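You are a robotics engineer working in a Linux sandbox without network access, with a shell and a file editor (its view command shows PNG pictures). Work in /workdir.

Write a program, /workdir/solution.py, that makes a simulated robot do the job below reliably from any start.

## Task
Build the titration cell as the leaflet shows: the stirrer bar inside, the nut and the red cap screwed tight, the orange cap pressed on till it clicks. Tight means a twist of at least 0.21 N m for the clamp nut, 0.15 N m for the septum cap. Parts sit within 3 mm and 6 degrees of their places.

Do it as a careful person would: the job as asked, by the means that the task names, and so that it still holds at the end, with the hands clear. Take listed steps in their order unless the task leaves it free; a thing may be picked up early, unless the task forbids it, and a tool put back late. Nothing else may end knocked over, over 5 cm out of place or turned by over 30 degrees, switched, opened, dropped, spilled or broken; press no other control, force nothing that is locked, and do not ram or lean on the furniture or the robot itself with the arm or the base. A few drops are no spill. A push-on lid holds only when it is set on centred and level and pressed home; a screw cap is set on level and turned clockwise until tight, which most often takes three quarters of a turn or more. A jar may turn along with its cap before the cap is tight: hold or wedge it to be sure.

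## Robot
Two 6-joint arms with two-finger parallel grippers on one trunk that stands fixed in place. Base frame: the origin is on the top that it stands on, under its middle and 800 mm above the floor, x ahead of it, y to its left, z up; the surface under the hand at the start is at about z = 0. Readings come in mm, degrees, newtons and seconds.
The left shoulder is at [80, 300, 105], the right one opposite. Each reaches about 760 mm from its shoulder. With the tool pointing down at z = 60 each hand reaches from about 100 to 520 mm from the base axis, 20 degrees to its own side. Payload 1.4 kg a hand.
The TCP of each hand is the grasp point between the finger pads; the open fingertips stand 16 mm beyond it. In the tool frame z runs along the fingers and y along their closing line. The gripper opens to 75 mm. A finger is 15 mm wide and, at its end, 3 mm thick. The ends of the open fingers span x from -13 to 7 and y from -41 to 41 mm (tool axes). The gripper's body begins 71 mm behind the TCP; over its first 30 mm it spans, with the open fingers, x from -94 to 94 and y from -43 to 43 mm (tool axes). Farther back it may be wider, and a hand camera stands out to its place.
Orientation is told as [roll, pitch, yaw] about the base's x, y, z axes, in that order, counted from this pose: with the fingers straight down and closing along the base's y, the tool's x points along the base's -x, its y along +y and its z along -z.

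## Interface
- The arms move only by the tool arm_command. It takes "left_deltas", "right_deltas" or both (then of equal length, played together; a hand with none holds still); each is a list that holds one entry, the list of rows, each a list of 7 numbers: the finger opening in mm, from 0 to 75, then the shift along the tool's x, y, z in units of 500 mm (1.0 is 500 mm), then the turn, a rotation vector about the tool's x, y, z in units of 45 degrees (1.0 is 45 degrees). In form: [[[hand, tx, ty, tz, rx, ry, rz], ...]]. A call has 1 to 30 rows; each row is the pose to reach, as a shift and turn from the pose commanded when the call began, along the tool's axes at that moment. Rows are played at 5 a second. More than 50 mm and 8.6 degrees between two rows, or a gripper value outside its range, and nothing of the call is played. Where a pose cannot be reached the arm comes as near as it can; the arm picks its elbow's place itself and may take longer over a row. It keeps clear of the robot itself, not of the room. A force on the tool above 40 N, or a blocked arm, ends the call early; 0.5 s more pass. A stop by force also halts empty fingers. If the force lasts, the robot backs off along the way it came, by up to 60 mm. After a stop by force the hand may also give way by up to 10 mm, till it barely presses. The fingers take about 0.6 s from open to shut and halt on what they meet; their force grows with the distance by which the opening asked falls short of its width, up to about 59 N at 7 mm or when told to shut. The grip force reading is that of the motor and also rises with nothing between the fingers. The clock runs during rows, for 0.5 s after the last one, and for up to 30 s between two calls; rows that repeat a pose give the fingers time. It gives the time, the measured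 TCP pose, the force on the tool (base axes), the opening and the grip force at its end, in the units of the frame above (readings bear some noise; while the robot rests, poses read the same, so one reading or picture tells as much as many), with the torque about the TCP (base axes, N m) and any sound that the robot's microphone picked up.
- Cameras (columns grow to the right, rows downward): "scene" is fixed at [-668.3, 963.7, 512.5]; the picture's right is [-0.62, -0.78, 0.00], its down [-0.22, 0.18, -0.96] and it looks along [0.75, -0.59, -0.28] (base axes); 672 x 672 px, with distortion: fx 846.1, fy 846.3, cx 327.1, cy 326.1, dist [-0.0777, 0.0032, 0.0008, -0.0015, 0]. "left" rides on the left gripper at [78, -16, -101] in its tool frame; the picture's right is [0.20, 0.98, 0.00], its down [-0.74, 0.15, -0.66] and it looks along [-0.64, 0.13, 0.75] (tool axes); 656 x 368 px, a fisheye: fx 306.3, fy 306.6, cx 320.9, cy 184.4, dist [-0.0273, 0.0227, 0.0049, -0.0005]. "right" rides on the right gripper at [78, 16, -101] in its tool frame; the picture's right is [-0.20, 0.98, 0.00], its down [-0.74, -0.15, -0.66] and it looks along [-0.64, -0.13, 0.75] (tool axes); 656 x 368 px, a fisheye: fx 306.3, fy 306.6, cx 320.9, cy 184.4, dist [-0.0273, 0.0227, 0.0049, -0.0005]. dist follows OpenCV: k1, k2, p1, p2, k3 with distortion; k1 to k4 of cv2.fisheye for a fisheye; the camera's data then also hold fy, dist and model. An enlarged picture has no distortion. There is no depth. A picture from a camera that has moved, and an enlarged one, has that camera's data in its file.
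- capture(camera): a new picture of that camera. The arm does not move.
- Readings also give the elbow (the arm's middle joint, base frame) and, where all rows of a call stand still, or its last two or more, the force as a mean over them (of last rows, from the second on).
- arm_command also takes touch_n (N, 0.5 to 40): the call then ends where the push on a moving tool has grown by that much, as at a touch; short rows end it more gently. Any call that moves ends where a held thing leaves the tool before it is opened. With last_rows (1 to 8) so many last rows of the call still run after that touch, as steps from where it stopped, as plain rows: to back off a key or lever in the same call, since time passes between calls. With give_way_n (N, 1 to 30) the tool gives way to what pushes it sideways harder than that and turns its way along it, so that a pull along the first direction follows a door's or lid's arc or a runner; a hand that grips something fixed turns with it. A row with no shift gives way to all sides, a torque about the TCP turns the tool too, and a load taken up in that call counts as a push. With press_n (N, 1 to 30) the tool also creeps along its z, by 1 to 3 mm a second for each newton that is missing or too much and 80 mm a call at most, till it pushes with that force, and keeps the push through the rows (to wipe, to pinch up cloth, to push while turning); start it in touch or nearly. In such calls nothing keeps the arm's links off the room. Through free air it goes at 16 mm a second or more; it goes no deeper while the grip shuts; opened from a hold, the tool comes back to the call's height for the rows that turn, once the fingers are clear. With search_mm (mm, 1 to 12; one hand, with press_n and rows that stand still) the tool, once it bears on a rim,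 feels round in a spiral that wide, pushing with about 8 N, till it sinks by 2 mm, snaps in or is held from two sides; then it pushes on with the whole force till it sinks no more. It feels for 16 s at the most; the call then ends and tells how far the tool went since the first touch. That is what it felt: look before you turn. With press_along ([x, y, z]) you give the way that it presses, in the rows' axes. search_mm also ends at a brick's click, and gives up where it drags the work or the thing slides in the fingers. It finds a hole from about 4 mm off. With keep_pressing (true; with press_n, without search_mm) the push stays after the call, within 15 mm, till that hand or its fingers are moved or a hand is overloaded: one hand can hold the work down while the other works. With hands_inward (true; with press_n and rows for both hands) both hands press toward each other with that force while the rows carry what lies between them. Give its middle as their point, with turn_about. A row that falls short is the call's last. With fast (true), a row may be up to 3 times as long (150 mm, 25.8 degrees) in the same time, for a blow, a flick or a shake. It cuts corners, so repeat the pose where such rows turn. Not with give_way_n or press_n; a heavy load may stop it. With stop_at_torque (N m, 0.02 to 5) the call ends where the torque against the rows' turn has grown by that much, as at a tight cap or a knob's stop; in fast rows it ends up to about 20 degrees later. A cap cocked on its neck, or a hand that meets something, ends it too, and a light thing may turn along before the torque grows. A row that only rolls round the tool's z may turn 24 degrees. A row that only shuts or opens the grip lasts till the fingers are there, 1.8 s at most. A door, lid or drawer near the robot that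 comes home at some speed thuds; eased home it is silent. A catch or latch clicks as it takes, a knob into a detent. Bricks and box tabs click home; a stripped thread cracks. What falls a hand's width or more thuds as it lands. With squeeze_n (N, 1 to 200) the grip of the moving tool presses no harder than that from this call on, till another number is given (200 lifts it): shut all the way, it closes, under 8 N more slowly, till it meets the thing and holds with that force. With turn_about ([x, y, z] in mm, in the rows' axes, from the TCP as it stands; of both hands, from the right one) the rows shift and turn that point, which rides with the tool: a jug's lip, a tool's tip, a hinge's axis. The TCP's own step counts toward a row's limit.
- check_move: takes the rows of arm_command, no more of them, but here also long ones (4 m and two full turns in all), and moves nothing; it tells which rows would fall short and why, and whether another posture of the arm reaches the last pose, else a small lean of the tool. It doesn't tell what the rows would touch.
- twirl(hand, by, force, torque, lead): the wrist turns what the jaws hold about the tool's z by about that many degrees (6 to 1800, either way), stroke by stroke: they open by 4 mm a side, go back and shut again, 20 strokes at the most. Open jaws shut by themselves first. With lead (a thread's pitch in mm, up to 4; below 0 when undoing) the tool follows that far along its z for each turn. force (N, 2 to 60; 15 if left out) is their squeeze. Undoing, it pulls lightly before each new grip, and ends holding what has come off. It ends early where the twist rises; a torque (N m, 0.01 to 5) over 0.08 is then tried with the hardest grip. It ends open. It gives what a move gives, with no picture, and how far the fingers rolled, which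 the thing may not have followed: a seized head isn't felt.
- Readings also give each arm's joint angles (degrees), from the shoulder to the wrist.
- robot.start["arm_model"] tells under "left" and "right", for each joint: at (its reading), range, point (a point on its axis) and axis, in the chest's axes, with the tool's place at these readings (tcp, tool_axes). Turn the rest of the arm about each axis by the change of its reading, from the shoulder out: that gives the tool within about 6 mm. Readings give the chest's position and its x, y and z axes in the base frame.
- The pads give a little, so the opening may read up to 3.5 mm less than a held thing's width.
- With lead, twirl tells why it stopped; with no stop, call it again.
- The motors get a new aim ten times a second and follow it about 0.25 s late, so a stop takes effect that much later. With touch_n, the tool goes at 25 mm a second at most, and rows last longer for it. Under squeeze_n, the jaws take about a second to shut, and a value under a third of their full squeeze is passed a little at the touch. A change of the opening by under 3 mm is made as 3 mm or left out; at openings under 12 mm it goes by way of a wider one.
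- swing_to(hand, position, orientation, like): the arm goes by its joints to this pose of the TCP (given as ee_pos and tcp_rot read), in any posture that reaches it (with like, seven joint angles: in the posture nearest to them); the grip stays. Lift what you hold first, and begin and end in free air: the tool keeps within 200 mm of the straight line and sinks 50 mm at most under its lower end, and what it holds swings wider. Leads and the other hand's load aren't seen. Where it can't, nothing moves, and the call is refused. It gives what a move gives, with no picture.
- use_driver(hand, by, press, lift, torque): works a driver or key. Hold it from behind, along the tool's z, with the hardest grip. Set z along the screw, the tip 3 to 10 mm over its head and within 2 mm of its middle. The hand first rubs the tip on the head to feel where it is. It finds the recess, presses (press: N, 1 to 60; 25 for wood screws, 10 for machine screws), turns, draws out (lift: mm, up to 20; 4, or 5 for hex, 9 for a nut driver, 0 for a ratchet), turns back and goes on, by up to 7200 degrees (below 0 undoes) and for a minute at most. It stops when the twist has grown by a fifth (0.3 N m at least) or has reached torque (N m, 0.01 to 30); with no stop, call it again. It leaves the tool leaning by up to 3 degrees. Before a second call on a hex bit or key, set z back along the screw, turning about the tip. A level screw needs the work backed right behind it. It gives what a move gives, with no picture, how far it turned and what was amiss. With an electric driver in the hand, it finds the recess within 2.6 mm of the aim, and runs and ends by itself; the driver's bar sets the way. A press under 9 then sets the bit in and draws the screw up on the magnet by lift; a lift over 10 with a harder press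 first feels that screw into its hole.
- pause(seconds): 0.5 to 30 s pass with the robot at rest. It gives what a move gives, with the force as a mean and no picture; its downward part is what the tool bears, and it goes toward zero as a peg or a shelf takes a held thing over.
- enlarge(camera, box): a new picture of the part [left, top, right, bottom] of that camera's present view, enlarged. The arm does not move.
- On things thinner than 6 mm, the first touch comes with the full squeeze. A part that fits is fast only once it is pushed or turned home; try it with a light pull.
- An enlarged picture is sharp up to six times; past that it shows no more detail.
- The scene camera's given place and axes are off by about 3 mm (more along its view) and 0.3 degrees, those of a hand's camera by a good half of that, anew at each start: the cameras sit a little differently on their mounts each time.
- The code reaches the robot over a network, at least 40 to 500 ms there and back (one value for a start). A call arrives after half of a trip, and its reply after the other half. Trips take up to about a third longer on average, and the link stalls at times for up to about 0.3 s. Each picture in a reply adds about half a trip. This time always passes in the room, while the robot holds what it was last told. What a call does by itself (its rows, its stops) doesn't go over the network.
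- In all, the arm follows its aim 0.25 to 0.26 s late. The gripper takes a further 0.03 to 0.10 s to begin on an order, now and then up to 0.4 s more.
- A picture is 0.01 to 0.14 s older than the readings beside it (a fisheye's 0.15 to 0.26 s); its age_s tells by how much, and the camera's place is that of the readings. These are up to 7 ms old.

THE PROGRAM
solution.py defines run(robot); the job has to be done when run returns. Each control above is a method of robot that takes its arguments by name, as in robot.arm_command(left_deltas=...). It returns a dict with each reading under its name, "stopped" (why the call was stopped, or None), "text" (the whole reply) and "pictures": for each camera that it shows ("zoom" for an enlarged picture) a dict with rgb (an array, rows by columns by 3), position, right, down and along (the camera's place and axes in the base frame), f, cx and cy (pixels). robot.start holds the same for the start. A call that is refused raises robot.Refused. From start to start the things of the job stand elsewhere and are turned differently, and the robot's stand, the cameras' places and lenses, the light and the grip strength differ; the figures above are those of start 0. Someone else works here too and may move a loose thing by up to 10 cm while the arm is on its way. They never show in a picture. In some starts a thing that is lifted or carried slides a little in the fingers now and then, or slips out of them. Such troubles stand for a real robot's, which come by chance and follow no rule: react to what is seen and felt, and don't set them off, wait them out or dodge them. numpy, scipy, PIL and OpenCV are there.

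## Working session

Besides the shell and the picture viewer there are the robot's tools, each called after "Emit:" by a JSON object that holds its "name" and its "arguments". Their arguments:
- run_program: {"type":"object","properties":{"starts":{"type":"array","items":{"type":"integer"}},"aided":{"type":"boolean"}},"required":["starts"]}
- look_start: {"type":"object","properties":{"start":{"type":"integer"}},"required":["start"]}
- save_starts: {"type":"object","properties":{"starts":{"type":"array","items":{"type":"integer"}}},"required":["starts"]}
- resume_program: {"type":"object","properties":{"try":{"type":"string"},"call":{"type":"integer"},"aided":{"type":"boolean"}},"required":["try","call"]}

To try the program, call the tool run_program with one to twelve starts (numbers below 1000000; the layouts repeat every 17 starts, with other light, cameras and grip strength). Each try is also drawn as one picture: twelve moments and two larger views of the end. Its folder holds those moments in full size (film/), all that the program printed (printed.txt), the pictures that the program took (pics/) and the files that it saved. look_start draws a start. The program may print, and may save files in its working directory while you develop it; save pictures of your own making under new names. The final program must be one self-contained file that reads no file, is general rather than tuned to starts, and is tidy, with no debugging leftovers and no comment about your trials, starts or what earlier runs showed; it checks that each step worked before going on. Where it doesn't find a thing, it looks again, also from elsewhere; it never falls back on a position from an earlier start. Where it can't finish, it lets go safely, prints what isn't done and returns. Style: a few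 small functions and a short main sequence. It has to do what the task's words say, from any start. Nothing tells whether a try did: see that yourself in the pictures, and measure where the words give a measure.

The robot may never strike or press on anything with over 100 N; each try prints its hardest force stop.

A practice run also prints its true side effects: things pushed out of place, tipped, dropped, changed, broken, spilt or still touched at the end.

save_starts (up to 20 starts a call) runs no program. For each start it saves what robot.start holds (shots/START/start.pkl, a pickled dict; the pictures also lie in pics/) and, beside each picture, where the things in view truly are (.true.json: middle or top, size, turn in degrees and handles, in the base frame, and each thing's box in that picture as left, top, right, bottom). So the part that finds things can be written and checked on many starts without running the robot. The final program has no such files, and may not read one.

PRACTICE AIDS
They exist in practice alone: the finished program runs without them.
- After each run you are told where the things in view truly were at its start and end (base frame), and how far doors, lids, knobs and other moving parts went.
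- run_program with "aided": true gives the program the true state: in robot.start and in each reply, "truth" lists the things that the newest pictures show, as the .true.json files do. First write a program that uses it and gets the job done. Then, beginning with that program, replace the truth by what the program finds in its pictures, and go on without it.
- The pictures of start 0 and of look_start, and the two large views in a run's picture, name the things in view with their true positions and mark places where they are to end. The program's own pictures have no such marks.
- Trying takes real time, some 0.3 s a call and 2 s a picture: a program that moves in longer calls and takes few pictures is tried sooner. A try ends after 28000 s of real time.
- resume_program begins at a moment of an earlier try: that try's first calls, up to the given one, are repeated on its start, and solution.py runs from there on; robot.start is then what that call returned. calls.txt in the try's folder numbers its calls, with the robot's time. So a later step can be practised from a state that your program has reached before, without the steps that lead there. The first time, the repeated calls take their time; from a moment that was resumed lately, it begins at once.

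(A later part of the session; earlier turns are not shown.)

```bash
cd /workdir; cat src/40_vision.py src/50_kinematics.py src/55_world.py
```

```text
# ---------------------------------------------------------------- pictures and edge fitting

class View:
    """One picture with its camera, and the bodies that may stand in the way."""

    def __init__(self, picture, camera=None):
        axes = np.c_[picture["right"], picture["down"], picture["along"]]
        self.T = pose(picture["position"], Rotation.from_matrix(axes).as_matrix())
        self.lens, self.rgb, self.camera, self.screens = picture, picture["rgb"], camera, []
        self.size = np.array(self.rgb.shape[1::-1])
        self.smooth = cv2.GaussianBlur(self.rgb.astype(np.float32), (0, 0), 0.9)
        sample = self.smooth[::3, ::3]
        self.cast = np.median((sample + 4) / (sample.mean(2, keepdims=True) + 4), axis=(0, 1))
        self.grain = max(2.5, 2.5 * np.percentile(norm(self.smooth[::3, 2::3] - self.smooth[::3, :-2:3], axis=2), 40))

    @property
    def eye(self):
        return self.T[:3, 3]

    def project(self, points):
        p = (np.asarray(points) - self.eye) @ self.T[:3, :3]
        xy, k = p[..., :2] / np.maximum(p[..., 2:], 1e-3), self.lens.get("dist")
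        if self.lens.get("model") == "fisheye":
            t = np.arctan2(norm(p[..., :2], axis=-1, keepdims=True), p[..., 2:])
            xy = unit(p[..., :2]) * t * np.polyval([*k[3::-1], 1], np.minimum(t, 1.5) ** 2)
        elif k is not None:
            x, y, r2 = xy[..., 0], xy[..., 1], np.minimum((xy ** 2).sum(-1), 2.5)
            scale = 1 + k[0] * r2 + k[1] * r2 ** 2 + k[4] * r2 ** 3
            xy = np.stack([x * scale + 2 * k[2] * x * y + k[3] * (r2 + 2 * x * x),
                           y * scale + 2 * k[3] * x * y + k[2] * (r2 + 2 * y * y)], -1)
        f = self.lens["f"]
        return xy * [f, self.lens.get("fy", f)] + [self.lens["cx"] - 0.5, self.lens["cy"] - 0.5]

    def slopes(self, points):
        """Pixels per mm for shifts of the points along x, y and z, as (n, 3, 2)."""
        return (self.project(points[:, None] + 0.1 * np.eye(3)) - self.project(points)[:, None]) * 10

    def scale(self, point):
        """Pixels per mm across the line of sight at a point."""
        return np.sqrt(np.linalg.svd(self.slopes(np.array([point]))[0])[1].prod()) + 1e-6

    def inside(self, uv, margin=3):
        return ((uv > margin) & (uv < self.size - margin)).all(-1)

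    def shown(self, points):
        """The share of some points that lie in the picture with nothing in front of them."""
        return np.mean(self.inside(self.project(points)) & ~hidden(self.eye, points, self.screens))

    def outline(self, solids, T, step):
        """The edges of a body that show in this picture: points, pixels, normals in the picture."""
        eye = carry(inv(T), self.eye)
        points, along, out = (np.vstack(x) for x in zip(*(e for s in solids for e in s.edges(eye, step))))
        probes, points = carry(T, points + 0.2 * out), carry(T, points)
        uv = self.project(points)
        keep = self.inside(uv)
        keep[keep] = ~hidden(self.eye, probes[keep], [(solids, T)] + self.screens)
        tangent = unit(self.project(points[keep] + 0.1 * along[keep] @ T[:3, :3].T) - uv[keep])
        return points[keep], uv[keep], tangent[:, ::-1] * [1, -1]

    def crossings(self, uv, normals, reach):
        """Where edges of the picture cross each normal, and how clear they are (0 to 1)."""
        s = np.arange(-reach - 2, reach + 3)
        sideways = normals[:, ::-1] * [1, -1]
        line = uv[:, None] + normals[:, None] * s[:, None]
        profile = sum(cv2.remap(self.smooth, (line + sideways[:, None] * k).astype(np.float32), None,
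                                cv2.INTER_LINEAR, borderMode=cv2.BORDER_REPLICATE)
                      for k in (-3, -1.5, 0, 1.5, 3)) / 5
        g = norm(profile[:, 2:] - profile[:, :-2], axis=2)
        before, here, after = g[:, :-2], g[:, 1:-1], g[:, 2:]
        peak = (here > before) & (here >= after)
        offsets = s[2:-2] + np.where(peak, 0.5 * (after - before) / (2 * here - before - after + 1e-9), 0)
        grain = self.grain * np.sqrt((profile[:, 2:-2].mean(2) + 30) / 110)
        return offsets, peak * here ** 3 / (here ** 3 + grain ** 3)


def edge_equations(view, solids, T, blur):
    """Normal equations for the nudge that lays a body's edges on the picture's."""
    scale = view.scale(T[:3, 3])
    points, uv, normals = view.outline(solids, T, max(1.0, 4 / scale))
    if len(points) < 6:
        return np.zeros((6, 6)), np.zeros(6), 0, 0
    sigma = max(blur * scale, 0.9)
    offsets, clear = view.crossings(uv, normals, int(3 * sigma) + 1)
    pull = clear * np.exp(-0.5 * (offsets / sigma) ** 2)
    total = pull.sum(1)
    miss, weight = (pull * offsets).sum(1) / (total + 1e-9), total / (total + 0.25)
    along = np.einsum("nij,nj->ni", view.slopes(points), normals)
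    J = np.c_[along, np.radians(np.cross(points - T[:3, 3], along))]
    weight = weight / (2 * sigma) ** 2
    return J.T @ (J * weight[:, None]), J.T @ (weight * miss), pull.max(1).sum(), len(points)


def fit(view, solids, T, expected, doubt, coarse):
    """Refine a pose against a prior.  Returns it, its information, the share and number of edges."""
    prior = inv(doubt)
    for blur in np.geomspace(coarse, 0.15, 14):
        H, b, found, count = edge_equations(view, solids, T, blur)
        T = nudged(T, np.linalg.solve(H + prior, b + prior @ gap(T, expected)))
    return T, H, found / max(count, 1), count


def edge_maps(view, shrink, bins=8):
    """How clearly an edge of each direction passes near each pixel of the shrunken picture."""
    small = cv2.resize(np.sqrt(view.smooth + 8) * 16, None, fx=shrink, fy=shrink, interpolation=cv2.INTER_AREA)
    gx, gy = cv2.Sobel(small, -1, 1, 0, scale=0.25), cv2.Sobel(small, -1, 0, 1, scale=0.25)
    xx, xy, yy = (gx * gx).sum(2), (gx * gy).sum(2), (gy * gy).sum(2)
    power, direction = np.hypot(xx - yy, 2 * xy), np.arctan2(2 * xy, xx - yy)
    clear = power / (power + (2.5 * np.sqrt(np.median(power)) + 6) ** 2)
    maps = [clear * np.exp(4 * (np.cos(direction - 2 * np.pi * k / bins) - 1)) for k in range(bins)]
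    maps = [cv2.GaussianBlur(m.astype(np.float32), (0, 0), 0.9) for m in maps]
    return [m - 0.6 * cv2.blur(m, (11, 11)) for m in maps]


def seek(view, solids, guesses, reach, cell, count=3):
    """Slide each guess across the line of sight by up to `reach`; the poses that match best."""
    scale = view.scale(guesses[0][:3, 3])
    shrink = min(1.0, 1 / (cell * scale))
    n = int(reach * scale * shrink) + 1
    maps = [np.pad(m, n) for m in edge_maps(view, shrink)]
    found = []
    for T in guesses:
        points, uv, normals = view.outline(solids, T, 2 / (scale * shrink))
        if len(points) < 10:
            continue
        bins = np.round(np.arctan2(normals[:, 1], normals[:, 0]) * len(maps) / np.pi).astype(int) % len(maps)
        cells = np.unique(np.c_[((uv + 0.5) * shrink).astype(int), bins], axis=0)
        score = sum(maps[k][v:v + 2 * n + 1, u:u + 2 * n + 1] for u, v, k in cells
                    if v + 2 * n < maps[0].shape[0] and u + 2 * n < maps[0].shape[1]) / (len(cells) + 10)
        for v, u in np.argwhere(score == cv2.dilate(score, np.ones((5, 5)))):
            found.append((score[v, u], T, points.mean(0), np.array([u - n, v - n]) / shrink))
    found.sort(key=lambda f: -f[0])
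    return [shifted(T, np.linalg.pinv(view.slopes(centre[None])[0].T) @ pixels)
            for _, T, centre, pixels in found[:count]]


# ---------------------------------------------------------------- arm kinematics

STIFFNESS = np.array([80, 80, 80, 10, 10, 10])  # N m per radian


def tool_pose(reply, side):
    R = Rotation.from_euler("xyz", reply[side + "_tcp_rot"], degrees=True).as_matrix()
    return pose(reply[side + "_ee_pos"], R @ FINGERS_DOWN)


def leaning(place, bearing, lean):
    """A tool pose with a level closing line whose fingers point down and by `lean` to `bearing`."""
    return pose(place, rot([0, 0, bearing]) @ rot([0, -lean, 0]) @ FINGERS_DOWN)


class Linkage:
    """One arm: a turret, three parallel pitch joints, a side swing and a roll."""

    def __init__(self, start, side):
        model, used = start["arm_model"][side], [0, 1, 3, 4, 5, 6]
        self.at, self.range = np.array(model["at"])[used], np.array(model["range"])[used]
        self.points = np.array(model["point"])[used] + start["chest position"]
        self.axes = unit(np.array(model["axis"])[used])
        tool = Rotation.from_matrix(np.transpose(model["tool_axes"])).as_matrix()
        self.tool = pose(np.add(model["tcp"], start["chest position"]), tool)
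        self.wrist = self.points[5] + self.axes[5] * ((self.points[4] - self.points[5]) @ self.axes[5])
        self.crank = carry(inv(self.tool), self.wrist)
        self.base, self.shoulder = self.points[0], self.points[1]
        self.lengths = norm(np.diff(np.vstack([self.points[1:4], self.wrist]), axis=0), axis=1)
        self.signs = np.sign([self.axes[0][2], 1, 1, 1, self.axes[4] @ unit(self.wrist - self.base),
                              -self.axes[5] @ tool[:, 2]])
        self.zero = self.at - self.signs * self._angles(self.tool[None])[0][0]

    def _angles(self, T):
        x, z = T[:, :3, 0], T[:, :3, 2]
        wrist = T[:, :3, :3] @ self.crank + T[:, :3, 3]
        out = unit((wrist - self.base) * [1, 1, 0])
        side = np.cross(UP, out)
        down = unit(z - side * (z * side).sum(1, keepdims=True))
        knuckle = wrist - down * self.lengths[2]
        shoulder = self.base * [1, 1, 0] + UP * self.shoulder[2] + out * norm((self.shoulder - self.base)[:2])
        ahead, high = ((knuckle - shoulder) * out).sum(1), (knuckle - shoulder)[:, 2]
        span, (a, b) = np.hypot(ahead, high), self.lengths[:2]
        upper = np.arctan2(ahead, high) - np.arccos(np.clip((a * a + span ** 2 - b * b) / (2 * a * span), -1, 1))
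        bend = np.arccos(np.clip((span ** 2 - a * a - b * b) / (2 * a * b), -1, 1))
        pitch = np.pi - np.arctan2((down * out).sum(1), -down[:, 2])
        back = np.cross(side, down)
        roll = np.arctan2((np.cross(back, x) * -z).sum(1), (back * x).sum(1))
        q = np.c_[np.arctan2(out[:, 1], out[:, 0]), upper, bend, pitch - upper - bend,
                  np.arcsin((z * side).sum(1)), roll]
        elbow = shoulder + a * (out * np.sin(upper)[:, None] + UP * np.cos(upper)[:, None])
        return np.degrees(q), np.stack([shoulder, elbow, knuckle, wrist], 1)

    def solve(self, T, offsets=0):
        """For a stack of tool poses: joint angles, the least room to a joint's end, the arm's bends."""
        q, bends = self._angles(np.reshape(T, (-1, 4, 4)))
        room = q[:, 2] - 22
        q = self.zero + self.signs * q - offsets
        return q, np.minimum(room, np.minimum(q - self.range[:, 0], self.range[:, 1] - q).min(1)), bends

    def forward(self, q):
        """The tool pose at these joint angles, with a point on each joint's axis and that axis."""
        T, points, axes = np.eye(4), [], []
        for point, axis, turn in zip(self.points, self.axes, q - self.at):
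            points.append(carry(T, point))
            axes.append(T[:3, :3] @ axis)
            T = T @ pose(point, rot(axis * turn)) @ pose(-point)
        return T @ self.tool, np.array(points), np.array(axes)

    def raised(self, turret, roll):
        """The joint angles that hold the hand high and near, turned outward and rolled as given."""
        sign = np.sign(self.base[1])
        return self.zero + self.signs * [sign * turret, -20, 82, 89, 0, sign * roll]

    def give(self, T, point):
        """The joint angles at a pose, and how far the soft joints give per newton of push down at a point."""
        q = self.solve(T)[0][0]
        _, points, axes = self.forward(q)
        return q, np.degrees(np.cross(axes, (point - points) / 1000) @ -UP / STIFFNESS)

    def most_push(self, T, point):
        """How hard a hand at a pose can push down before a joint's command is at its end."""
        q, give = self.give(T, point)
        return (np.where(give > 0, self.range[:, 1] - 1 - q, q - self.range[:, 0] - 1) / (abs(give) + 1e-6)).min()

    def straining(self, T, point, force):
        """The pose to command so that a hand, held up at pose T, pushes straight down at a point."""
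        q, give = self.give(T, point)
        return self.forward(q + give * force)[0] @ inv(self.forward(q)[0]) @ T


# ---------------------------------------------------------------- what is where

FLAWS = np.r_[1.5, 2, 2, 3, 2, 2, [0.7] * 4, 2, 2, 3]  # joint offsets, sag, shift of the base
DRIFT = np.r_[[1.0] * 3, [0.3] * 3]                    # what else changes from posture to posture
SEEN, FOUND, CLEAR = 0.35, 0.45, 0.55                  # shares of a thing's edges that fit a picture


def spread(mm, degrees):
    return np.diag(np.square(np.r_[np.broadcast_to(mm, 3), np.broadcast_to(degrees, 3)]))


class World:
    """A Kalman filter over the arms' flaws, the cameras' mounts and the poses of the things.

    Each thing and camera is kept relative to its parent: the bench (None), a hand or a thing.
    """

    def __init__(self, start):
        self.links = {side: Linkage(start, side) for side in SIDES}
        self.flaws = {side: np.zeros(len(FLAWS) + 6) for side in SIDES}
        self.read = {side: tool_pose(start, side) for side in SIDES}
        self.opening = {side: start[side + "_opening"] for side in SIDES}
        self.parent, self.local, self.slot, size = {}, {}, {}, 0
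        for name in [*SIDES, *(side + " camera" for side in SIDES), *PARTS]:
            self.slot[name] = slice(size, size + (len(FLAWS) + 6 if name in SIDES else 6))
            size = self.slot[name].stop
        self.P = np.zeros((size, size))
        for side, sign in SIDES.items():
            self.P[self.slot[side], self.slot[side]] = np.diag(np.r_[FLAWS, DRIFT] ** 2)
            mount = inv(self.read[side]) @ View(start["pictures"][side]).T
            self.put(side + " camera", pose((77.7, -16.1 * sign, -101), mount[:3, :3]), spread(1, 0.25), side)

    @property
    def things(self):
        return [name for name in PARTS if self.knows(name)]

    def knows(self, name):
        return name is None or name in SIDES or name in self.local and self.knows(self.parent[name])

    def put(self, name, local, doubt, parent=None):
        slot = self.slot[name]
        self.parent[name], self.local[name] = parent, local
        self.P[slot], self.P[:, slot] = 0, 0
        self.P[slot, slot] = doubt

    def forget(self, name):
        self.local.pop(name, None)

    def loosen(self, name, doubt):
        self.P[self.slot[name], self.slot[name]] += doubt

    def true_tool(self, side, read):
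        """Where a hand truly is at a reading, and how that depends on the arm's flaws."""
        link, flaws = self.links[side], self.flaws[side]
        q = link.solve(read)[0][0]
        plain, points, axes = link.forward(q)
        load = np.cross(UP, carry(plain, [-30, 0, -100]) - points)
        bend = np.c_[np.eye(6), np.diag((load * axes).sum(1) / 300)[:, 1:5]]
        T, points, axes = link.forward(q + bend @ flaws[:10])
        T = nudged(shifted(T @ inv(plain) @ read, flaws[10:13]), flaws[13:])
        joints = np.c_[np.radians(np.cross(axes, T[:3, 3] - points)), axes].T
        return T, np.c_[joints @ bend, np.eye(6)[:, :3], np.eye(6)]

    def reading_for(self, side, T):
        read = T
        for _ in range(4):
            read = read @ inv(self.true_tool(side, read)[0]) @ T
        return read

    def locate(self, name):
        """A pose, and how errors of the state nudge it."""
        J = np.zeros((6, len(self.P)))
        if name is None:
            return np.eye(4), J
        if name in SIDES:
            T, J[:, self.slot[name]] = self.true_tool(name, self.read[name])
            return T, J
        base, J = self.locate(self.parent[name])
        T = base @ self.local[name]
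        J = lever(T[:3, 3] - base[:3, 3]) @ J
        J[:, self.slot[name]] += np.kron(np.eye(2), base[:3, :3])
        return T, J

    def __getitem__(self, name):
        return self.locate(name)[0]

    def against(self, name, other):
        """A pose, and how errors of the state nudge it as seen from another."""
        (T, J), (base, K) = self.locate(name), self.locate(other)
        return T, J - lever(T[:3, 3] - base[:3, 3]) @ K

    def hand_over(self, name, parent):
        """From now on the thing moves with another parent."""
        (T, J), base, F = self.against(name, parent), self[parent], np.eye(len(self.P))
        F[self.slot[name]] = np.kron(np.eye(2), base[:3, :3].T) @ J
        self.parent[name], self.local[name], self.P = parent, inv(base) @ T, F @ self.P @ F.T

    def moved(self, side, read, opening):
        step = gap(self.read[side], read)
        kept = np.exp(-norm(step[:3]) / 300 - norm(step[3:]) / 60)
        drift = slice(self.slot[side].stop - 6, self.slot[side].stop)
        self.flaws[side][-6:] *= kept
        self.P[drift] *= kept
        self.P[:, drift] *= kept
        self.P[drift, drift] += np.diag(DRIFT ** 2) * (1 - kept ** 2)
        self.read[side], self.opening[side] = read, opening

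    def learn(self, J, doubt, step, H):
        """Take in a fit that moved a pose by `step`, from a prior `doubt`, with information H."""
        gain = self.P @ J.T
        change = gain @ np.linalg.solve(doubt, step)
        self.P = self.P - gain @ np.linalg.solve(np.eye(6) + H @ doubt, H) @ gain.T
        self.P = (self.P + self.P.T) / 2
        for side in SIDES:
            self.flaws[side] += change[self.slot[side]]
        for name in self.local:
            self.local[name] = nudged(self.local[name], change[self.slot[name]])

    def constrain(self, name, rows, misses, tolerances):
        """Take in that a thing's own pose has to change by `misses` along the given rows."""
        J, rows = np.eye(len(self.P))[self.slot[name]], rows / np.array(tolerances)[:, None]
        doubt, H = J @ self.P @ J.T, rows.T @ rows
        self.learn(J, doubt, np.linalg.solve(inv(doubt) + H, rows.T @ np.divide(misses, tolerances)), H)

    def hand_bodies(self, side, T):
        return [(PALMS[side][:2], T)] + [(FINGERS[sign], T @ pose([0, sign * self.opening[side] / 2, 0]))
                                         for sign in FINGERS]

    def both_hands(self):
        return [body for side in SIDES for body in self.hand_bodies(side, self[side])]

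    def screens(self, eye, target, radius, without=None):
        """The bodies near the line from the eye to a ball around a target."""
        found, ray = [], target - eye
        for name in self.things:
            T = self[name]
            middle = carry(T, PARTS[name].middle)
            share = np.clip((middle - eye) @ ray / (ray @ ray), 0, 1)
            if name != without and norm(eye + share * ray - middle) < PARTS[name].size + share * radius + 5:
                found.append((PARTS[name].solids, T))
        return found

    def reach(self, name, camera):
        """How far across a camera's line of sight a thing may be from where it is expected."""
        T, J = self.against(name, camera)
        middle = carry(T, PARTS[name].middle)
        ray = unit(middle - self[camera][:3, 3])
        across = (np.eye(3) - np.outer(ray, ray)) @ lever(middle - T[:3, 3])[:3] @ J
        return min(3 * np.sqrt(np.linalg.eigvalsh(across @ self.P @ across.T)[-1]), 80)

    def shows(self, view, name):
        """Set a view up for a thing; returns the share of it that should be in plain sight."""
        part, T = PARTS[name], self[name]
        view.T = self[view.camera]
        view.screens = self.screens(view.eye, carry(T, part.middle), part.size, name) + self.both_hands()
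        return view.shown(carry(T, part.cloud[::len(part.cloud) // 100]))

    def match(self, view, name, blur=None):
        """Fit a thing to a picture.  Returns how well it fits (0 to 1), and what `learn` takes."""
        self.shows(view, name)
        part, (T, J) = PARTS[name], self.against(name, view.camera)
        middle = carry(T, part.middle)
        ray, doubt, reach = middle - view.eye, J @ self.P @ J.T, self.reach(name, view.camera)
        bias = spread(0.1 + part.size / 600, 0.1 + 6 / part.size)
        bias[:3, :3] += np.outer(ray, ray) * (0.005 + 0.15 / part.size) ** 2
        doubt = doubt + lever(T[:3, 3] - middle) @ bias @ lever(T[:3, 3] - middle).T
        cell = 0.3 + min(part.size / 40, reach / 8)
        starts = [T] if blur or reach < 2.5 else [T] + seek(view, part.solids, [T], reach + 2, cell)
        best = (0, None)
        for start in starts:
            fitted, H, share, count = fit(view, part.solids, start, T, doubt, blur or max(1.3, 1.5 * cell))
            step = gap(T, fitted)
            share *= count / (count + 10) / (1 + (step @ np.linalg.solve(doubt, step) / 50) ** 2)
            if share > best[0]:
                best = (share, (J, doubt, step, H))
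        return best

    def measure(self, view, name, least=SEEN):
        """Learn from a picture of a thing, if it shows.  Where it fits badly, the filter may be too sure."""
        (share, lesson), sure = self.match(view, name), self.P.copy()
        if share < CLEAR and (self.parent[name] in SIDES or self.shows(view, name) > 0.6):
            self.unsettle(name)
            second = self.match(view, name)
            if second[0] > max(share + 0.08, FOUND):
                share, lesson = second
            else:
                self.P = sure
        if share > least:
            self.learn(*lesson)
        return share > least

    def unsettle(self, name):
        """Allow for a thing and both hands being some millimetres from where they are thought to be."""
        self.loosen(name, spread(3, 2.5) if self.parent[name] in SIDES or PARTS[name].round else spread(1.5, 0.7))
        for side in SIDES:
            drift = slice(self.slot[side].stop - 6, self.slot[side].stop)
            self.P[drift, drift] += np.diag(2 * DRIFT) ** 2
```

```bash
cd /workdir; cat src/60_planning.py src/70_rig.py
```

```text
# ---------------------------------------------------------------- planning

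LEANS = np.array([-70, -60, -45, -25, -12, 0, 8, 16, 22, 28, 34, 40, 46, 52, 60, 70, 80])
BEARINGS = np.arange(0, 360, 10)
FINGER_CLOUDS = {sign: np.vstack([p[p[:, 2] > -12] for p in [skin(solids, 3)]]
                                 + [p[p[:, 2] <= -12] for p in [skin(solids, 10)]])
                 for sign, solids in FINGERS.items()}
PALM_CLOUDS = {side: skin(solids, 14) for side, solids in PALMS.items()}
AIR = 12    # by how much the fingers open wider than a part to take it
SLACK = 8   # and to leave it
HOVER = 12  # how high a part is held over the one that takes it before it goes down
ROUTE_LIFTS = [(0, 0), (0, 25), (25, 0), (15, 15), (30, 30), (45, 45), (30, 90), (90, 30), (90, 90)]
SIGHT = unit([-0.42, 0, 1])  # a line of sight that passes in front of the fingertips


class Mishap(Exception):
    """A step went wrong and may be tried anew."""


class Stuck(Exception):
    """A step cannot be done."""


def other(side):
    return "left" if side == "right" else "right"


def hand_cloud(side, opening):
    return np.vstack([FINGER_CLOUDS[sign] + [0, sign * opening / 2, 0] for sign in FINGERS] + [PALM_CLOUDS[side]])


def arm_cloud(bends):
    """Points around the links beyond the shoulder, for a stack of postures."""
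    spine = np.concatenate([np.linspace(bends[:, i], bends[:, i + 1], n, axis=1)[:, skip:]
                            for i, n, skip in ((0, 9, 5), (1, 9, 1), (2, 3, 1))], 1)
    return (spine[:, :, None] + 38 * STAR).reshape(len(bends), -1, 3)


def robot_cloud(world, side, tools):
    tools = np.reshape(tools, (-1, 4, 4))
    return np.vstack([*carry(tools, hand_cloud(side, 50)), *arm_cloud(world.links[side].solve(tools)[2])])


class Room:
    """The obstacles around the hands: the bench, the robot's columns and the things not in a hand."""

    def __init__(self, world, without=(), extra=()):
        self.world = world
        clouds = [carry(world[name], PARTS[name].cloud) for name in world.things
                  if name not in without and world.parent[name] not in SIDES]
        self.tree = cKDTree(np.vstack([FIXTURES, *clouds, *extra]))

    def distance(self, points, limit):
        near = self.tree.query(points, distance_upper_bound=limit + 10)[0]
        return np.minimum(near, points[..., 2] + 2)

    def clearance(self, side, tools, cloud, limit):
        """The free gap around a hand and its arm; it counts for less away from the fingertips."""
        allowance = np.clip((-8 - cloud[:, 2]) / 8, 0, 7)
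        hand = (self.distance(carry(tools, cloud), limit) - allowance).min(1)
        arm = self.distance(arm_cloud(self.world.links[side].solve(tools)[2]), limit + 15).min(1) - 15
        return np.minimum(np.minimum(hand, arm), limit)

    def rate(self, side, tools, opening, rise=(0, 0, 0), wanted=6):
        """How well a hand gets into each of the poses along `rise`: 1 is at ease, 0 not at all."""
        score, cloud = np.ones(len(tools)), hand_cloud(side, opening)
        stations = [pose(np.multiply(rise, share)) for share in ((0, 1, 0.25, 0.55) if np.any(rise) else (0,))]
        for station in stations:
            room = self.world.links[side].solve(station @ tools, self.world.flaws[side][:6])[1]
            score = np.minimum(score, (room - 3) / 9)
        for station in stations:
            on = score > 0
            if on.any():
                gaps = self.clearance(side, station @ tools[on], cloud, wanted)
                score[on] = np.minimum(score[on], (gaps / wanted - 0.3) / 0.7)
        return np.maximum(score, 0)


def grasp(part, lean, bearing, pad=PAD):
    """A tool pose in the part's frame with the part's axis running through the middle of the pads."""
    down = np.array([np.sin(np.radians(lean)), 0, np.cos(np.radians(lean))])
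    below = max((corner - pad) @ down for corner in ([7, 0, 15.5], [-4, 0, 15.5]))
    return leaning(part.tips + UP * below, bearing, lean) @ pose(-pad)


def upright(T):
    return T[2, 2] > 0.8


def levelled(part, T):
    """The pose of a round part spun about its axis so that its y is level."""
    if not part.round:
        return T
    y = unit(np.cross(UP, T[:3, 2])) if T[2, 2] < 0.99 else unit(np.cross(T[:3, 2], [1, 0, 0]))
    return pose(T[:3, 3], np.c_[np.cross(y, T[:3, 2]), y, T[:3, 2]])


def rate_grasps(room, part, T, height, pad, seated=False):
    """Scores for taking a part at a pose, or for leaving it in its seat, by side, lean and bearing."""
    tools = T @ np.array([grasp(part, lean, bearing, pad) for lean in LEANS for bearing in BEARINGS])
    scores = np.array([rate_holds(room, side, part, T, tools, height, seated) for side in SIDES])
    return scores.reshape(len(SIDES), len(LEANS), -1) * (1 - 0.004 * abs(LEANS[:, None] - 18))


def rate_holds(room, side, part, T, tools, height, seated):
    scores = room.rate(side, tools, part.width + (SLACK if seated else AIR), UP * height)
    for i in np.flatnonzero(scores) if seated and part.push else ():
        scores[i] *= np.clip(room.world.links[side].most_push(tools[i], T[:3, 3]) / part.push, 0, 1) ** 2
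    return scores


def middle_best(scores):
    """The best bearing, and of equally good ones the one with the best neighbours."""
    around = sum(0.05 / k * (np.roll(scores, k) + np.roll(scores, -k)) for k in range(1, 9))
    return np.argmax(scores + around * (scores > 0))


def common_grasp(part, pick, place):
    """The best grasp for both ends of a move: its score, side, lean and bearing."""
    if part.round:
        place = place.max(2, keepdims=True)
    both = np.minimum(pick, place) + 0.05 * pick * place
    s, k, _ = np.unravel_index(both.argmax(), both.shape)
    b = middle_best(pick[s, k]) if part.round else both[s, k].argmax()
    return both.max(), list(SIDES)[s], LEANS[k], BEARINGS[b]


def seat_pose(world, name):
    part, host = PARTS[name], world[PARTS[name].host]
    if name == "stirrer bar":  # let go aslant, so that it lies down under the electrodes
        return pose(host[:3, 3] + part.seat, rot([0, -20, 0]))
    return host @ pose(part.seat)


def lift_of(name, T):
    """How far a part has to rise to be free of the bench or of its holder."""
    return 40 + (50 - T[2, 3] if upright(T) and PARTS[name].foot and T[2, 3] > 3 else 0)


def free_spots(room, part, sides):
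    """Bare places on the bench that suit the given hands, the handiest first."""
    spots = np.array([(x, y, 12) for x in range(140, 461, 20) for y in range(-440, 441, 20)], float)
    free = room.tree.query(spots)[0] - max(norm(part.hull[:, :2], axis=1).max(), 15)
    cost = sum(abs(norm(spots[:, :2] - (60, 300 * SIDES[side]), axis=1) - 300) ** 2 / 100 for side in sides)
    cost = np.where(free > 25, cost + 4 * np.maximum(80 - free, 0), np.inf)
    for _ in range(2):
        spot = spots[cost.argmin()]
        if np.isfinite(cost.min()):
            yield spot * [1, 1, 0]
        cost[norm(spots - spot, axis=1) < 90] = np.inf


def plan_move(world, name):
    """How to take a part: the side, the grasp in its frame and, if its seat cannot be reached
    with any grasp that gets at it, a place on the bench where it can be taken anew."""
    part, T = PARTS[name], levelled(PARTS[name], world[name])
    room = Room(world, without=[name])
    pad = PAD if upright(T) else PAD_END
    own = [] if part.round else [carry(T, part.cloud)]
    pick = rate_grasps(Room(world, [name], own), part, T, lift_of(name, T), pad)
    seat = levelled(part, seat_pose(world, name))
    own = [] if part.round else [carry(seat, part.cloud)]
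    place = rate_grasps(Room(world, [name], own), part, seat, max(part.travel + HOVER, 30), pad, True)
    best, stopover = common_grasp(part, pick, place), None
    for rest in stopovers(room, part, T, pick, place) if best[0] < 0.35 else ():
        there = rate_grasps(Room(world, [name], [] if part.round else [carry(rest, part.cloud)]), part, rest, 40, pad)
        first = common_grasp(part, pick, there)
        score = 0.7 * min(first[0], common_grasp(part, there, place)[0])
        if score > best[0]:
            best, stopover = (score, *first[1:]), rest
        if best[0] > 0.4:
            break
    if best[0] <= 0:
        raise Stuck(f"no way to bring the {name} to its place")
    return best[1], inv(world[name]) @ T @ grasp(part, *best[2:], pad), stopover


def stopovers(room, part, T, pick, place):
    """Resting poses on the bench to try between a part's place and its seat."""
    sides = [list(SIDES)[scores.max((1, 2)).argmax()] for scores in (pick, place)]
    for spot in free_spots(room, part, sides):
        for turn in (0,) if part.round else (0, 90, 45, 135):
            yield pose(spot) @ spin(turn)
        for turn in () if upright(T) else (0, 90, 180, 270):
            yield pose(spot) @ spin(turn - heading(T[:3, 2])) @ pose(UP * T[2, 3], T[:3, :3])


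def route(world, side, goal, load=()):
    """A row of readings that takes a hand to a pose, high and clear of everything."""
    link, others = world.links[side], robot_cloud(world, other(side), world[other(side)])
    room, cloud = Room(world, extra=[others]), np.vstack([hand_cloud(side, world.opening[side])[::4], *load])
    ends = link.solve(np.array([world.read[side], world.reading_for(side, goal)]))[0]
    truly = world[side] @ inv(world.read[side]), goal @ inv(world.reading_for(side, goal))

    def raised(q, by):
        return np.r_[q[0], link.raised(0, 0)[1:5], q[5]] if by > 50 else q - [0, by, 0, 0, 0, 0]

    def walk(up, down):
        stops = [ends[0], raised(ends[0], up), raised(ends[1], down), ends[1]]
        steps = [np.linspace(a, b, int(np.max(abs(b - a) * [1, 1, 1, 0.7, 0.7, 0.5]) / 4) + 2)[1:]
                 for a, b in zip(stops, stops[1:]) if norm(b - a) > 0]
        reads = np.array([link.forward(q)[0] for q in np.vstack([ends[0], *steps])])
        tools = np.where(np.arange(len(reads))[:, None, None] < len(reads) / 2, *truly) @ reads
        gaps = room.clearance(side, tools, cloud, 35)
        moves = np.diff(tools[:, :3, 3], axis=0)
        low = carry(tools[1:], cloud)[..., 2].min(1) < 140
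        cost = norm(moves, axis=1).sum() + 4 * norm(moves[low, :2], axis=1).sum() + 3 * (35 - gaps).sum()
        return cost + 1e4 * np.maximum(min(10, gaps[0] - 1, gaps[-1] - 1) - gaps.min(), 0), reads

    return min((walk(*lifts) for lifts in ROUTE_LIFTS), key=lambda way: way[0])[1]


def viewpoint(world, side, targets, distance, keep_off=(), unlike=(), without=None, bodies=()):
    """A pose from which a hand's camera sees the target points, from another side than given eyes."""
    middle, camera = np.mean(targets, 0), world.local[side + " camera"][:3, 3]
    tools = np.array([leaning((0, 0, 0), b, lean) for lean in (0, 12, 24, 36, 48) for b in range(0, 360, 15)] * 3)
    rays = tools[:, :3, :3] @ SIGHT
    eyes = middle - rays * distance * np.repeat([1, 1.25, 1.6], len(tools) // 3)[:, None]
    tools[:, :3, 3] = eyes - tools[:, :3, :3] @ camera
    score = Room(world, extra=keep_off).rate(side, tools, 75, wanted=55)
    score *= np.exp(-((rays[:, 2] + 0.65) / 0.5) ** 2) * (distance / norm(eyes - middle, axis=1))
    for eye in unlike:
        score *= np.clip(norm(np.cross(rays, unit(middle - eye)), axis=1) + 0.1, 0, 0.95)
    for i in np.flatnonzero(score):
        screens = world.screens(eyes[i], middle, 30, without) + list(bodies)
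        score[i] *= (1.05 - hidden(eyes[i], np.array(targets), screens).mean()) ** 2
        for cloud in keep_off:
            offsets = cloud - eyes[i]
            nearer = offsets @ rays[i] < norm(middle - eyes[i]) - 70
            score[i] *= np.clip(norm(np.cross(offsets[nearer], rays[i]), axis=1).min(initial=50) / 25, 0.1, 1)
    return tools[score.argmax()] if score.max() > 0 else None


# ---------------------------------------------------------------- moving and looking

def line(A, B, mm=25, degrees=6):
    step = gap(A, B)
    count = int(max(norm(step[:3]) / mm, norm(step[3:]) / degrees)) + 1
    return [nudged(A, step * (k + 1) / count) for k in range(count)]


class Rig:
    """The robot, steered in the frame in which its cameras see the things."""

    def __init__(self, robot):
        self.robot, self.reply, self.world = robot, robot.start, World(robot.start)
        self.aim, self.grip, self.heard = dict(self.world.read), {side: 75 for side in SIDES}, ""
        self.lenses = {side: View(robot.start["pictures"][side], side + " camera") for side in SIDES}

    def play(self, side, poses, rest=0, **options):
        """Command a hand through poses, given as readings.  True if it was not stopped."""
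        poses = [T for A, B in zip([self.aim[side], *poses], poses) for T in line(A, B, 30, 7)]
        poses += (poses or [self.aim[side]])[-1:] * rest
        for k in range(0, len(poses), 30):
            R, steps = self.aim[side][:3, :3], [gap(self.aim[side], T) for T in poses[k:k + 30]]
            rows = [[self.grip[side], *(d[:3] @ R / 500).tolist(), *(d[3:] @ R / 45).tolist()] for d in steps]
            self.reply = self.robot.arm_command(**{side + "_deltas": [rows]}, **options)
            self.aim[side] = poses[k:k + 30][-1]
            self.heard += "".join(row for row in self.reply["text"].splitlines() if row.startswith("heard"))
            for hand in SIDES:
                self.world.moved(hand, tool_pose(self.reply, hand), self.reply[hand + "_opening"])
            halted = self.reply["stopped"] or "out of reach" in self.reply["text"]
            if halted:
                self.aim[side] = self.world.read[side]
            self.check_hold()
            if halted:
                return False
        return True

    def check_hold(self):
        for side in SIDES:
            for name in self.load(side):
                if self.world.opening[side] < 0.6 * PARTS[name].width - 1:
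                    self.world.hand_over(name, None)
                    raise Mishap(f"the {name} slipped out of the fingers")

    def fingers(self, side, opening, **options):
        self.grip[side] = opening
        self.play(side, [], rest=4, **options)
        return self.world.opening[side]

    def shift(self, side, by, mm=10):
        return self.play(side, line(self.aim[side], shifted(self.aim[side], by), mm), rest=1)

    def settle(self, side, goal, tolerance=0.6, point=PAD, tries=5):
        """Bring a hand through free air to a true pose, till one point of it is within tolerance."""
        wanted = self.world.reading_for(side, goal)
        for k in range(tries):
            self.aim[side] = read = self.world.read[side]
            error = gap(read, wanted)
            if norm(carry(read, point) - carry(wanted, point)) < tolerance and norm(error[3:]) < 1.5 * tolerance:
                break
            if not self.play(side, line(read, nudged(read, error * (0.8 if k else 1)), 10, 3), rest=2):
                return False
        return True

    def load(self, side):
        return [name for name in self.world.things if self.world.parent[name] == side]

    def travel(self, side, goal):
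        """Take a hand to a true pose, high over everything.  True if it got there."""
        load = [carry(self.world.local[name], PARTS[name].cloud[::12]) for name in self.load(side)]
        reads = route(self.world, side, goal, load)
        self.aim[side] = reads[0]
        return self.play(side, reads[1:], rest=2) or norm(gap(self.world[side], goal)) < 20

    def park(self, side, turret=45, roll=0):
        link = self.world.links[side]
        read = link.forward(link.raised(turret, roll))[0]
        if norm(gap(self.world.read[side], read)) > 15:
            self.travel(side, self.world.true_tool(side, read)[0])

    def reach(self, side, goal):
        """Travel to a pose, if need be with the other hand out of the way."""
        if not self.travel(side, goal):
            self.park(other(side))
            if not self.travel(side, goal):
                raise Mishap(f"the {side} hand was stopped on its way")

    def picture(self, side, points=None):
        """What a hand's camera sees, enlarged around some points if given."""
        lens = self.lenses[side]
        lens.T = self.world[side + " camera"]
        uv = np.zeros((0, 2)) if points is None else lens.project(points)
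        uv = uv[lens.inside(uv, -20)]
        if len(uv):
            half = np.clip(np.ptp(uv, axis=0).max() / 2 + 10, 55, 180)
            middle = np.clip((uv.min(0) + uv.max(0)) / 2, half, lens.size - half)
            frame = np.r_[middle - half, middle + half].astype(int).tolist()
            picture = self.robot.enlarge(camera=side, box=frame)["pictures"]["zoom"]
        else:
            picture = self.robot.capture(camera=side)["pictures"][side]
        view = View(picture, side + " camera")
        view.T, view.cast = lens.T, lens.cast
        return view

    def look(self, side, name, least=SEEN):
        """Measure a thing in a new picture; True if it was seen."""
        margin = 0.6 * STAR[:, None] * self.world.reach(name, side + " camera")
        points = np.vstack(carry(self.world[name], PARTS[name].hull) + margin)
        return self.world.measure(self.picture(side, points), name, least)
```

```bash
cd /workdir; cat src/75_finding.py
```

```text
# ---------------------------------------------------------------- finding things

HUES = {"red": (2, 9, 0.25), "orange": (23.5, 8, 0.3), "green": (137, 25, 0.22), "blue": (222, 7, 0.45),
        "yellow": (44, 10, 0.3), "brass": (48, 17, 0.25), "tan": (42, 20, 0.1), "pale blue": (208, 8, 0.2)}
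POSTS = [(10, 60), (-40, 90), (-60, 110), (-20, -90), (10, -110)]  # turret and roll of the raised hand
ANCHORS, HOLDERS = ["lid", "stand"], ["electrode holder", "stopper holder"]
SMALL = [name for colour in [*HUES, "grey"] for name in STEPS if PARTS[name].round and PARTS[name].colour == colour]


def bench(cell, height=0):
    """A grid of places over the bench."""
    x, y = np.meshgrid(np.arange(-80, 660, cell), np.arange(-680, 680, cell), indexing="ij")
    return np.dstack([x, y, np.full(x.shape, height)]).astype(float)


def from_above(view, image, places):
    """The values of an image at those of the places that are near enough to the camera."""
    values = cv2.remap(np.float32(image), np.float32(view.project(places)), None, cv2.INTER_LINEAR)
    return values * (norm(places - view.eye, axis=2) < 600)


def tint(view, colour):
    """How well each pixel has a colour (0 to 1), with the camera's cast taken out."""
    hue, saturation, value = cv2.split(cv2.cvtColor(np.float32(view.smooth / view.cast / 255), cv2.COLOR_RGB2HSV))
    if colour in HUES:
        middle, width, least = HUES[colour]
        glare = 0.6 * ((middle + 60) % 120 - 60) * (view.smooth.max(2) > 240)  # glare shifts the hue this way
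        off = wrap(hue - middle) - np.clip(wrap(hue - middle), np.minimum(glare, 0), np.maximum(glare, 0))
        return np.exp(-(off / width) ** 4) * np.clip((saturation - least) / 0.08 + 0.5, 0, 1)
    if colour == "white":
        strength = (value - 0.33) / 0.15
    else:
        around = cv2.medianBlur(np.uint8(np.clip(value * 255, 0, 255)), 35) / 255
        strength = (abs(np.log((value + 0.05) / (around + 0.05))) - 0.04) / 0.25
    return np.float32(np.clip(strength, 0, 1) * np.clip((0.3 - saturation) / 0.1, 0, 1))


def silhouette(view, clouds):
    """The pixels within the outline of any of some convex clouds."""
    mask = np.zeros(view.rgb.shape[:2], np.uint8)
    for points in clouds:
        points = points[(points - view.eye) @ view.T[:3, 2] > 5]
        if len(points) > 2:
            cv2.fillConvexPoly(mask, cv2.convexHull(np.int32(np.clip(view.project(points), -9e3, 9e3).round())), 1)
    return mask


def pieces(bodies):
    return [carry(T, solid.rough) for solids, T in bodies for solid in solids]


def uncovered(world, view, colour="white"):
    """The pixels that show neither the robot nor a known thing that could pass for this colour."""
    plain = [] if colour in ("white", "grey", "pale blue") else ["stand", *HOLDERS]
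    bodies = [(PARTS[name].solids, world[name]) for name in world.things if name not in plain]
    return 1 - cv2.dilate(silhouette(view, pieces(bodies + world.both_hands() + MOUNTS)), np.ones((5, 5)))


def spots(world, view, part):
    """Places where a picture shows a patch of a part's colour and size, the clearest first."""
    cell = max(2, part.mark_radius / 5)
    places, radius = bench(cell, part.mark[2] + part.foot), part.mark_radius / cell
    free = uncovered(world, view, part.colour)
    plan, shown = (from_above(view, image, places) for image in (tint(view, part.colour) * free, free))
    middle, around = (cv2.GaussianBlur(plan, (0, 0), k * radius) for k in (0.6, 1.6))
    score = (middle - 1.3 * around) * (cv2.GaussianBlur(shown, (0, 0), 0.6 * radius) > 0.6)
    peaks = (score == cv2.dilate(score, np.ones((int(2 * radius) | 1,) * 2))) & (score > 0.06)
    return places[peaks][np.argsort(-score[peaks])]


def likeness(world, view, part, T):
    """How well a part's colour fills its outline and stays inside it (at most 1)."""
    paint, free = tint(view, part.colour), uncovered(world, view, part.colour)
    inside = silhouette(view, [carry(T, part.paint)])
    width = int(0.2 * np.sqrt(inside.sum())) + 1
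    around = cv2.dilate(inside, np.ones((2 * width + 1,) * 2)) * (1 - inside)
    return (((2 * paint - 1) * inside - paint * around) * free).sum() / ((inside * free).sum() + 20)


def rests(name):
    """The ways in which a thing may rest, each with the doubt in its tilt and turn."""
    part = PARTS[name]
    if not part.round:
        return [([spin(a) for a in range(0, 180 if name in HOLDERS else 360, 10)], (0.2, 0.2, 10))]
    lying = pose(UP * part.width / 2, rot([0, 90, 0])) @ pose(-np.array(part.tips))
    return [([pose(UP * part.foot)], (1, 1, 1) if part.foot else (0.2, 0.2, 1)),
            ([spin(a) @ lying for a in range(0, 360, 15)], (5, 5, 10))]


def on_ray(eye, point, height):
    return eye + (point - eye) * (height - eye[2]) / (point[2] - eye[2])


def recognise(world, view, name, spot):
    """Fit a thing to a spot of its colour.  Returns its share of edges, its likely pose and what the fit teaches."""
    part, best = PARTS[name], (0, 0, None, None)
    for poses, degrees in rests(name):
        guesses = [shifted(T, on_ray(view.eye, spot, mark[2]) - mark) for T in poses for mark in [carry(T, part.mark)]]
        view.screens = world.screens(view.eye, spot, 2 * part.size) + world.both_hands()
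        for T in seek(view, part.solids, guesses, 4 + part.mark_radius * 0.7, 0.3 + part.size / 50, 4):
            place = on_ray(view.eye, T[:3, 3], poses[0][2, 3])
            prior = pose(place, T[:3, :3]), spread((50, 50, 1 if place[2] > 3 else 0.2), degrees)
            world.put(name, *prior)
            (share, lesson), shown = world.match(view, name, 1 + part.size / 25), world.shows(view, name)
            world.forget(name)
            if share > FOUND and shown > 0.5:
                plain = name in ANCHORS or part.colour == "grey"
                colour = 4 * (share - 0.6) if plain else likeness(world, view, part, nudged(prior[0], lesson[2]))
                LOG.append((name, share, colour, shown, nudged(prior[0], lesson[2])))
                if share + colour > best[0] and (plain or colour > 0.1):
                    best = (share + colour, share - 0.12 * plain, prior, lesson)
    return best[1:]


LOG = []


def missing(world, names):
    return [name for name in names if not world.knows(name)]


def scan(rig, side, names):
    """Look for the named things in a hand's present view, and closely at what may be one."""
    world, view = rig.world, rig.picture(side)
    for name in missing(world, names):
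        part, view.T = PARTS[name], world[view.camera]
        for spot in spots(world, view, part)[:3 if part.round else 5]:
            if part.round or recognise(world, view, name, spot)[0] > SEEN:
                around = spot + STAR * (norm(part.hull - part.mark, axis=1).max() + 10)
                share, prior, lesson = recognise(world, rig.picture(side, around), name, spot)
                if share > 0.5:
                    world.put(name, *prior)
                    world.learn(*lesson)
                    break
    view.T = world[view.camera]
    return view


def tour(rig):
    """Take each hand, held high, through its posts; yields the side at each of them."""
    for side in SIDES:
        rig.grip[side] = 10
        for post in POSTS:
            rig.park(side, *post)
            yield side
        rig.park(side)


def measure_anchors(rig, side):
    world = rig.world
    for name in filter(world.knows, ANCHORS):
        if world.shows(rig.lenses[side], name) > 0.6 and norm(gap(world[name], world[side + " camera"])[:3]) < 600:
            rig.look(side, name, CLEAR)


def place_leaflet(world, sightings):
    """Find the pose at which the leaflet looks white in all pictures, and the bench around it does not."""
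    slope = np.linspace((0, -91, 7), (0, 30, 180), 10)
    inside = [*np.linspace((-204, -91, 7), (204, -91, 7), 20), *(slope + (204, 0, 0)), *(slope - (204, 0, 0))]
    outside = [*np.linspace((-204, -106, 0), (204, -106, 0), 20), *(slope + (218, 0, 0)), *(slope - (218, 0, 0))]
    best = np.array([540.0, 0, -90])
    for span, count in (((130, 600, 15), (21, 61, 7)), ((14, 60, 5), (9, 25, 9))):
        tries = best + np.array(list(itertools.product(*map(np.linspace, np.negative(span), span, count))))
        places = carry(np.array([pose((x, y, 0)) @ spin(turn) for x, y, turn in tries]), np.array(inside + outside))
        white, shown = sum(np.array([from_above(view, image, places) for image in images]) for view, *images in sightings)
        score = (2 * white - shown) / (shown + 1) @ np.repeat([1, -0.7], 40) / 68
        best = tries[score.argmax()]
    LOG.append(score.max())
    if score.max() > 0.1:
        world.put("leaflet", pose((*best[:2], 0)) @ spin(best[2]), spread(3, 1))


def survey(rig):
    """Find everything.  The lid and the stand come first, as they show the arms' flaws."""
    world, sightings = rig.world, []
    for side in tour(rig):
        measure_anchors(rig, side)
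        if missing(world, ANCHORS):
            scan(rig, side, ANCHORS)
    for side in tour(rig):
        measure_anchors(rig, side)
        view = scan(rig, side, ANCHORS + HOLDERS)
        free = uncovered(world, view)
        sightings.append((view, tint(view, "white") * free, free))
    place_leaflet(world, sightings)
    search(rig, ANCHORS + HOLDERS)
    for side in tour(rig):
        if missing(world, SMALL):
            scan(rig, side, SMALL)
    search(rig, SMALL)


def search(rig, names, near=None):
    """Look from ever new places, first around a given one, till the named things are found."""
    world, places = rig.world, bench(20, 10)
    need = np.float32(norm(places[..., :2] - (60, 0), axis=2) < 620) * (places[..., 0] < 590)
    if near is not None:
        need *= 1 + 100 * np.exp(-(norm(places[..., :2] - near[:2], axis=2) / 110) ** 2)
    need *= Room(world).tree.query(places)[0] > 5
    eyes = []
    for _ in range(30):
        if not missing(world, names):
            break
        target = places.reshape(-1, 3)[cv2.GaussianBlur(need, (0, 0), 2.5).argmax()]
        for side in sorted((side for side in SIDES if not rig.load(side)), key=lambda side: -SIDES[side] * target[1]):
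            rig.park(other(side))
            keep_off = [robot_cloud(world, other(side), world[other(side)])]
            goal = viewpoint(world, side, target + circle(6) * 30, 300, keep_off, eyes[-2:])
            if goal is not None:
                rig.grip[side] = 10
                rig.travel(side, goal)
                view = scan(rig, side, names)
                near_enough = norm(places - view.eye, axis=2) < 450
                need *= 1 - 0.85 * from_above(view, uncovered(world, view), places) * near_enough
                eyes.append(view.eye)
                break
        need *= 1 - 0.6 * np.float32(norm(places - target, axis=2) < 60)
```

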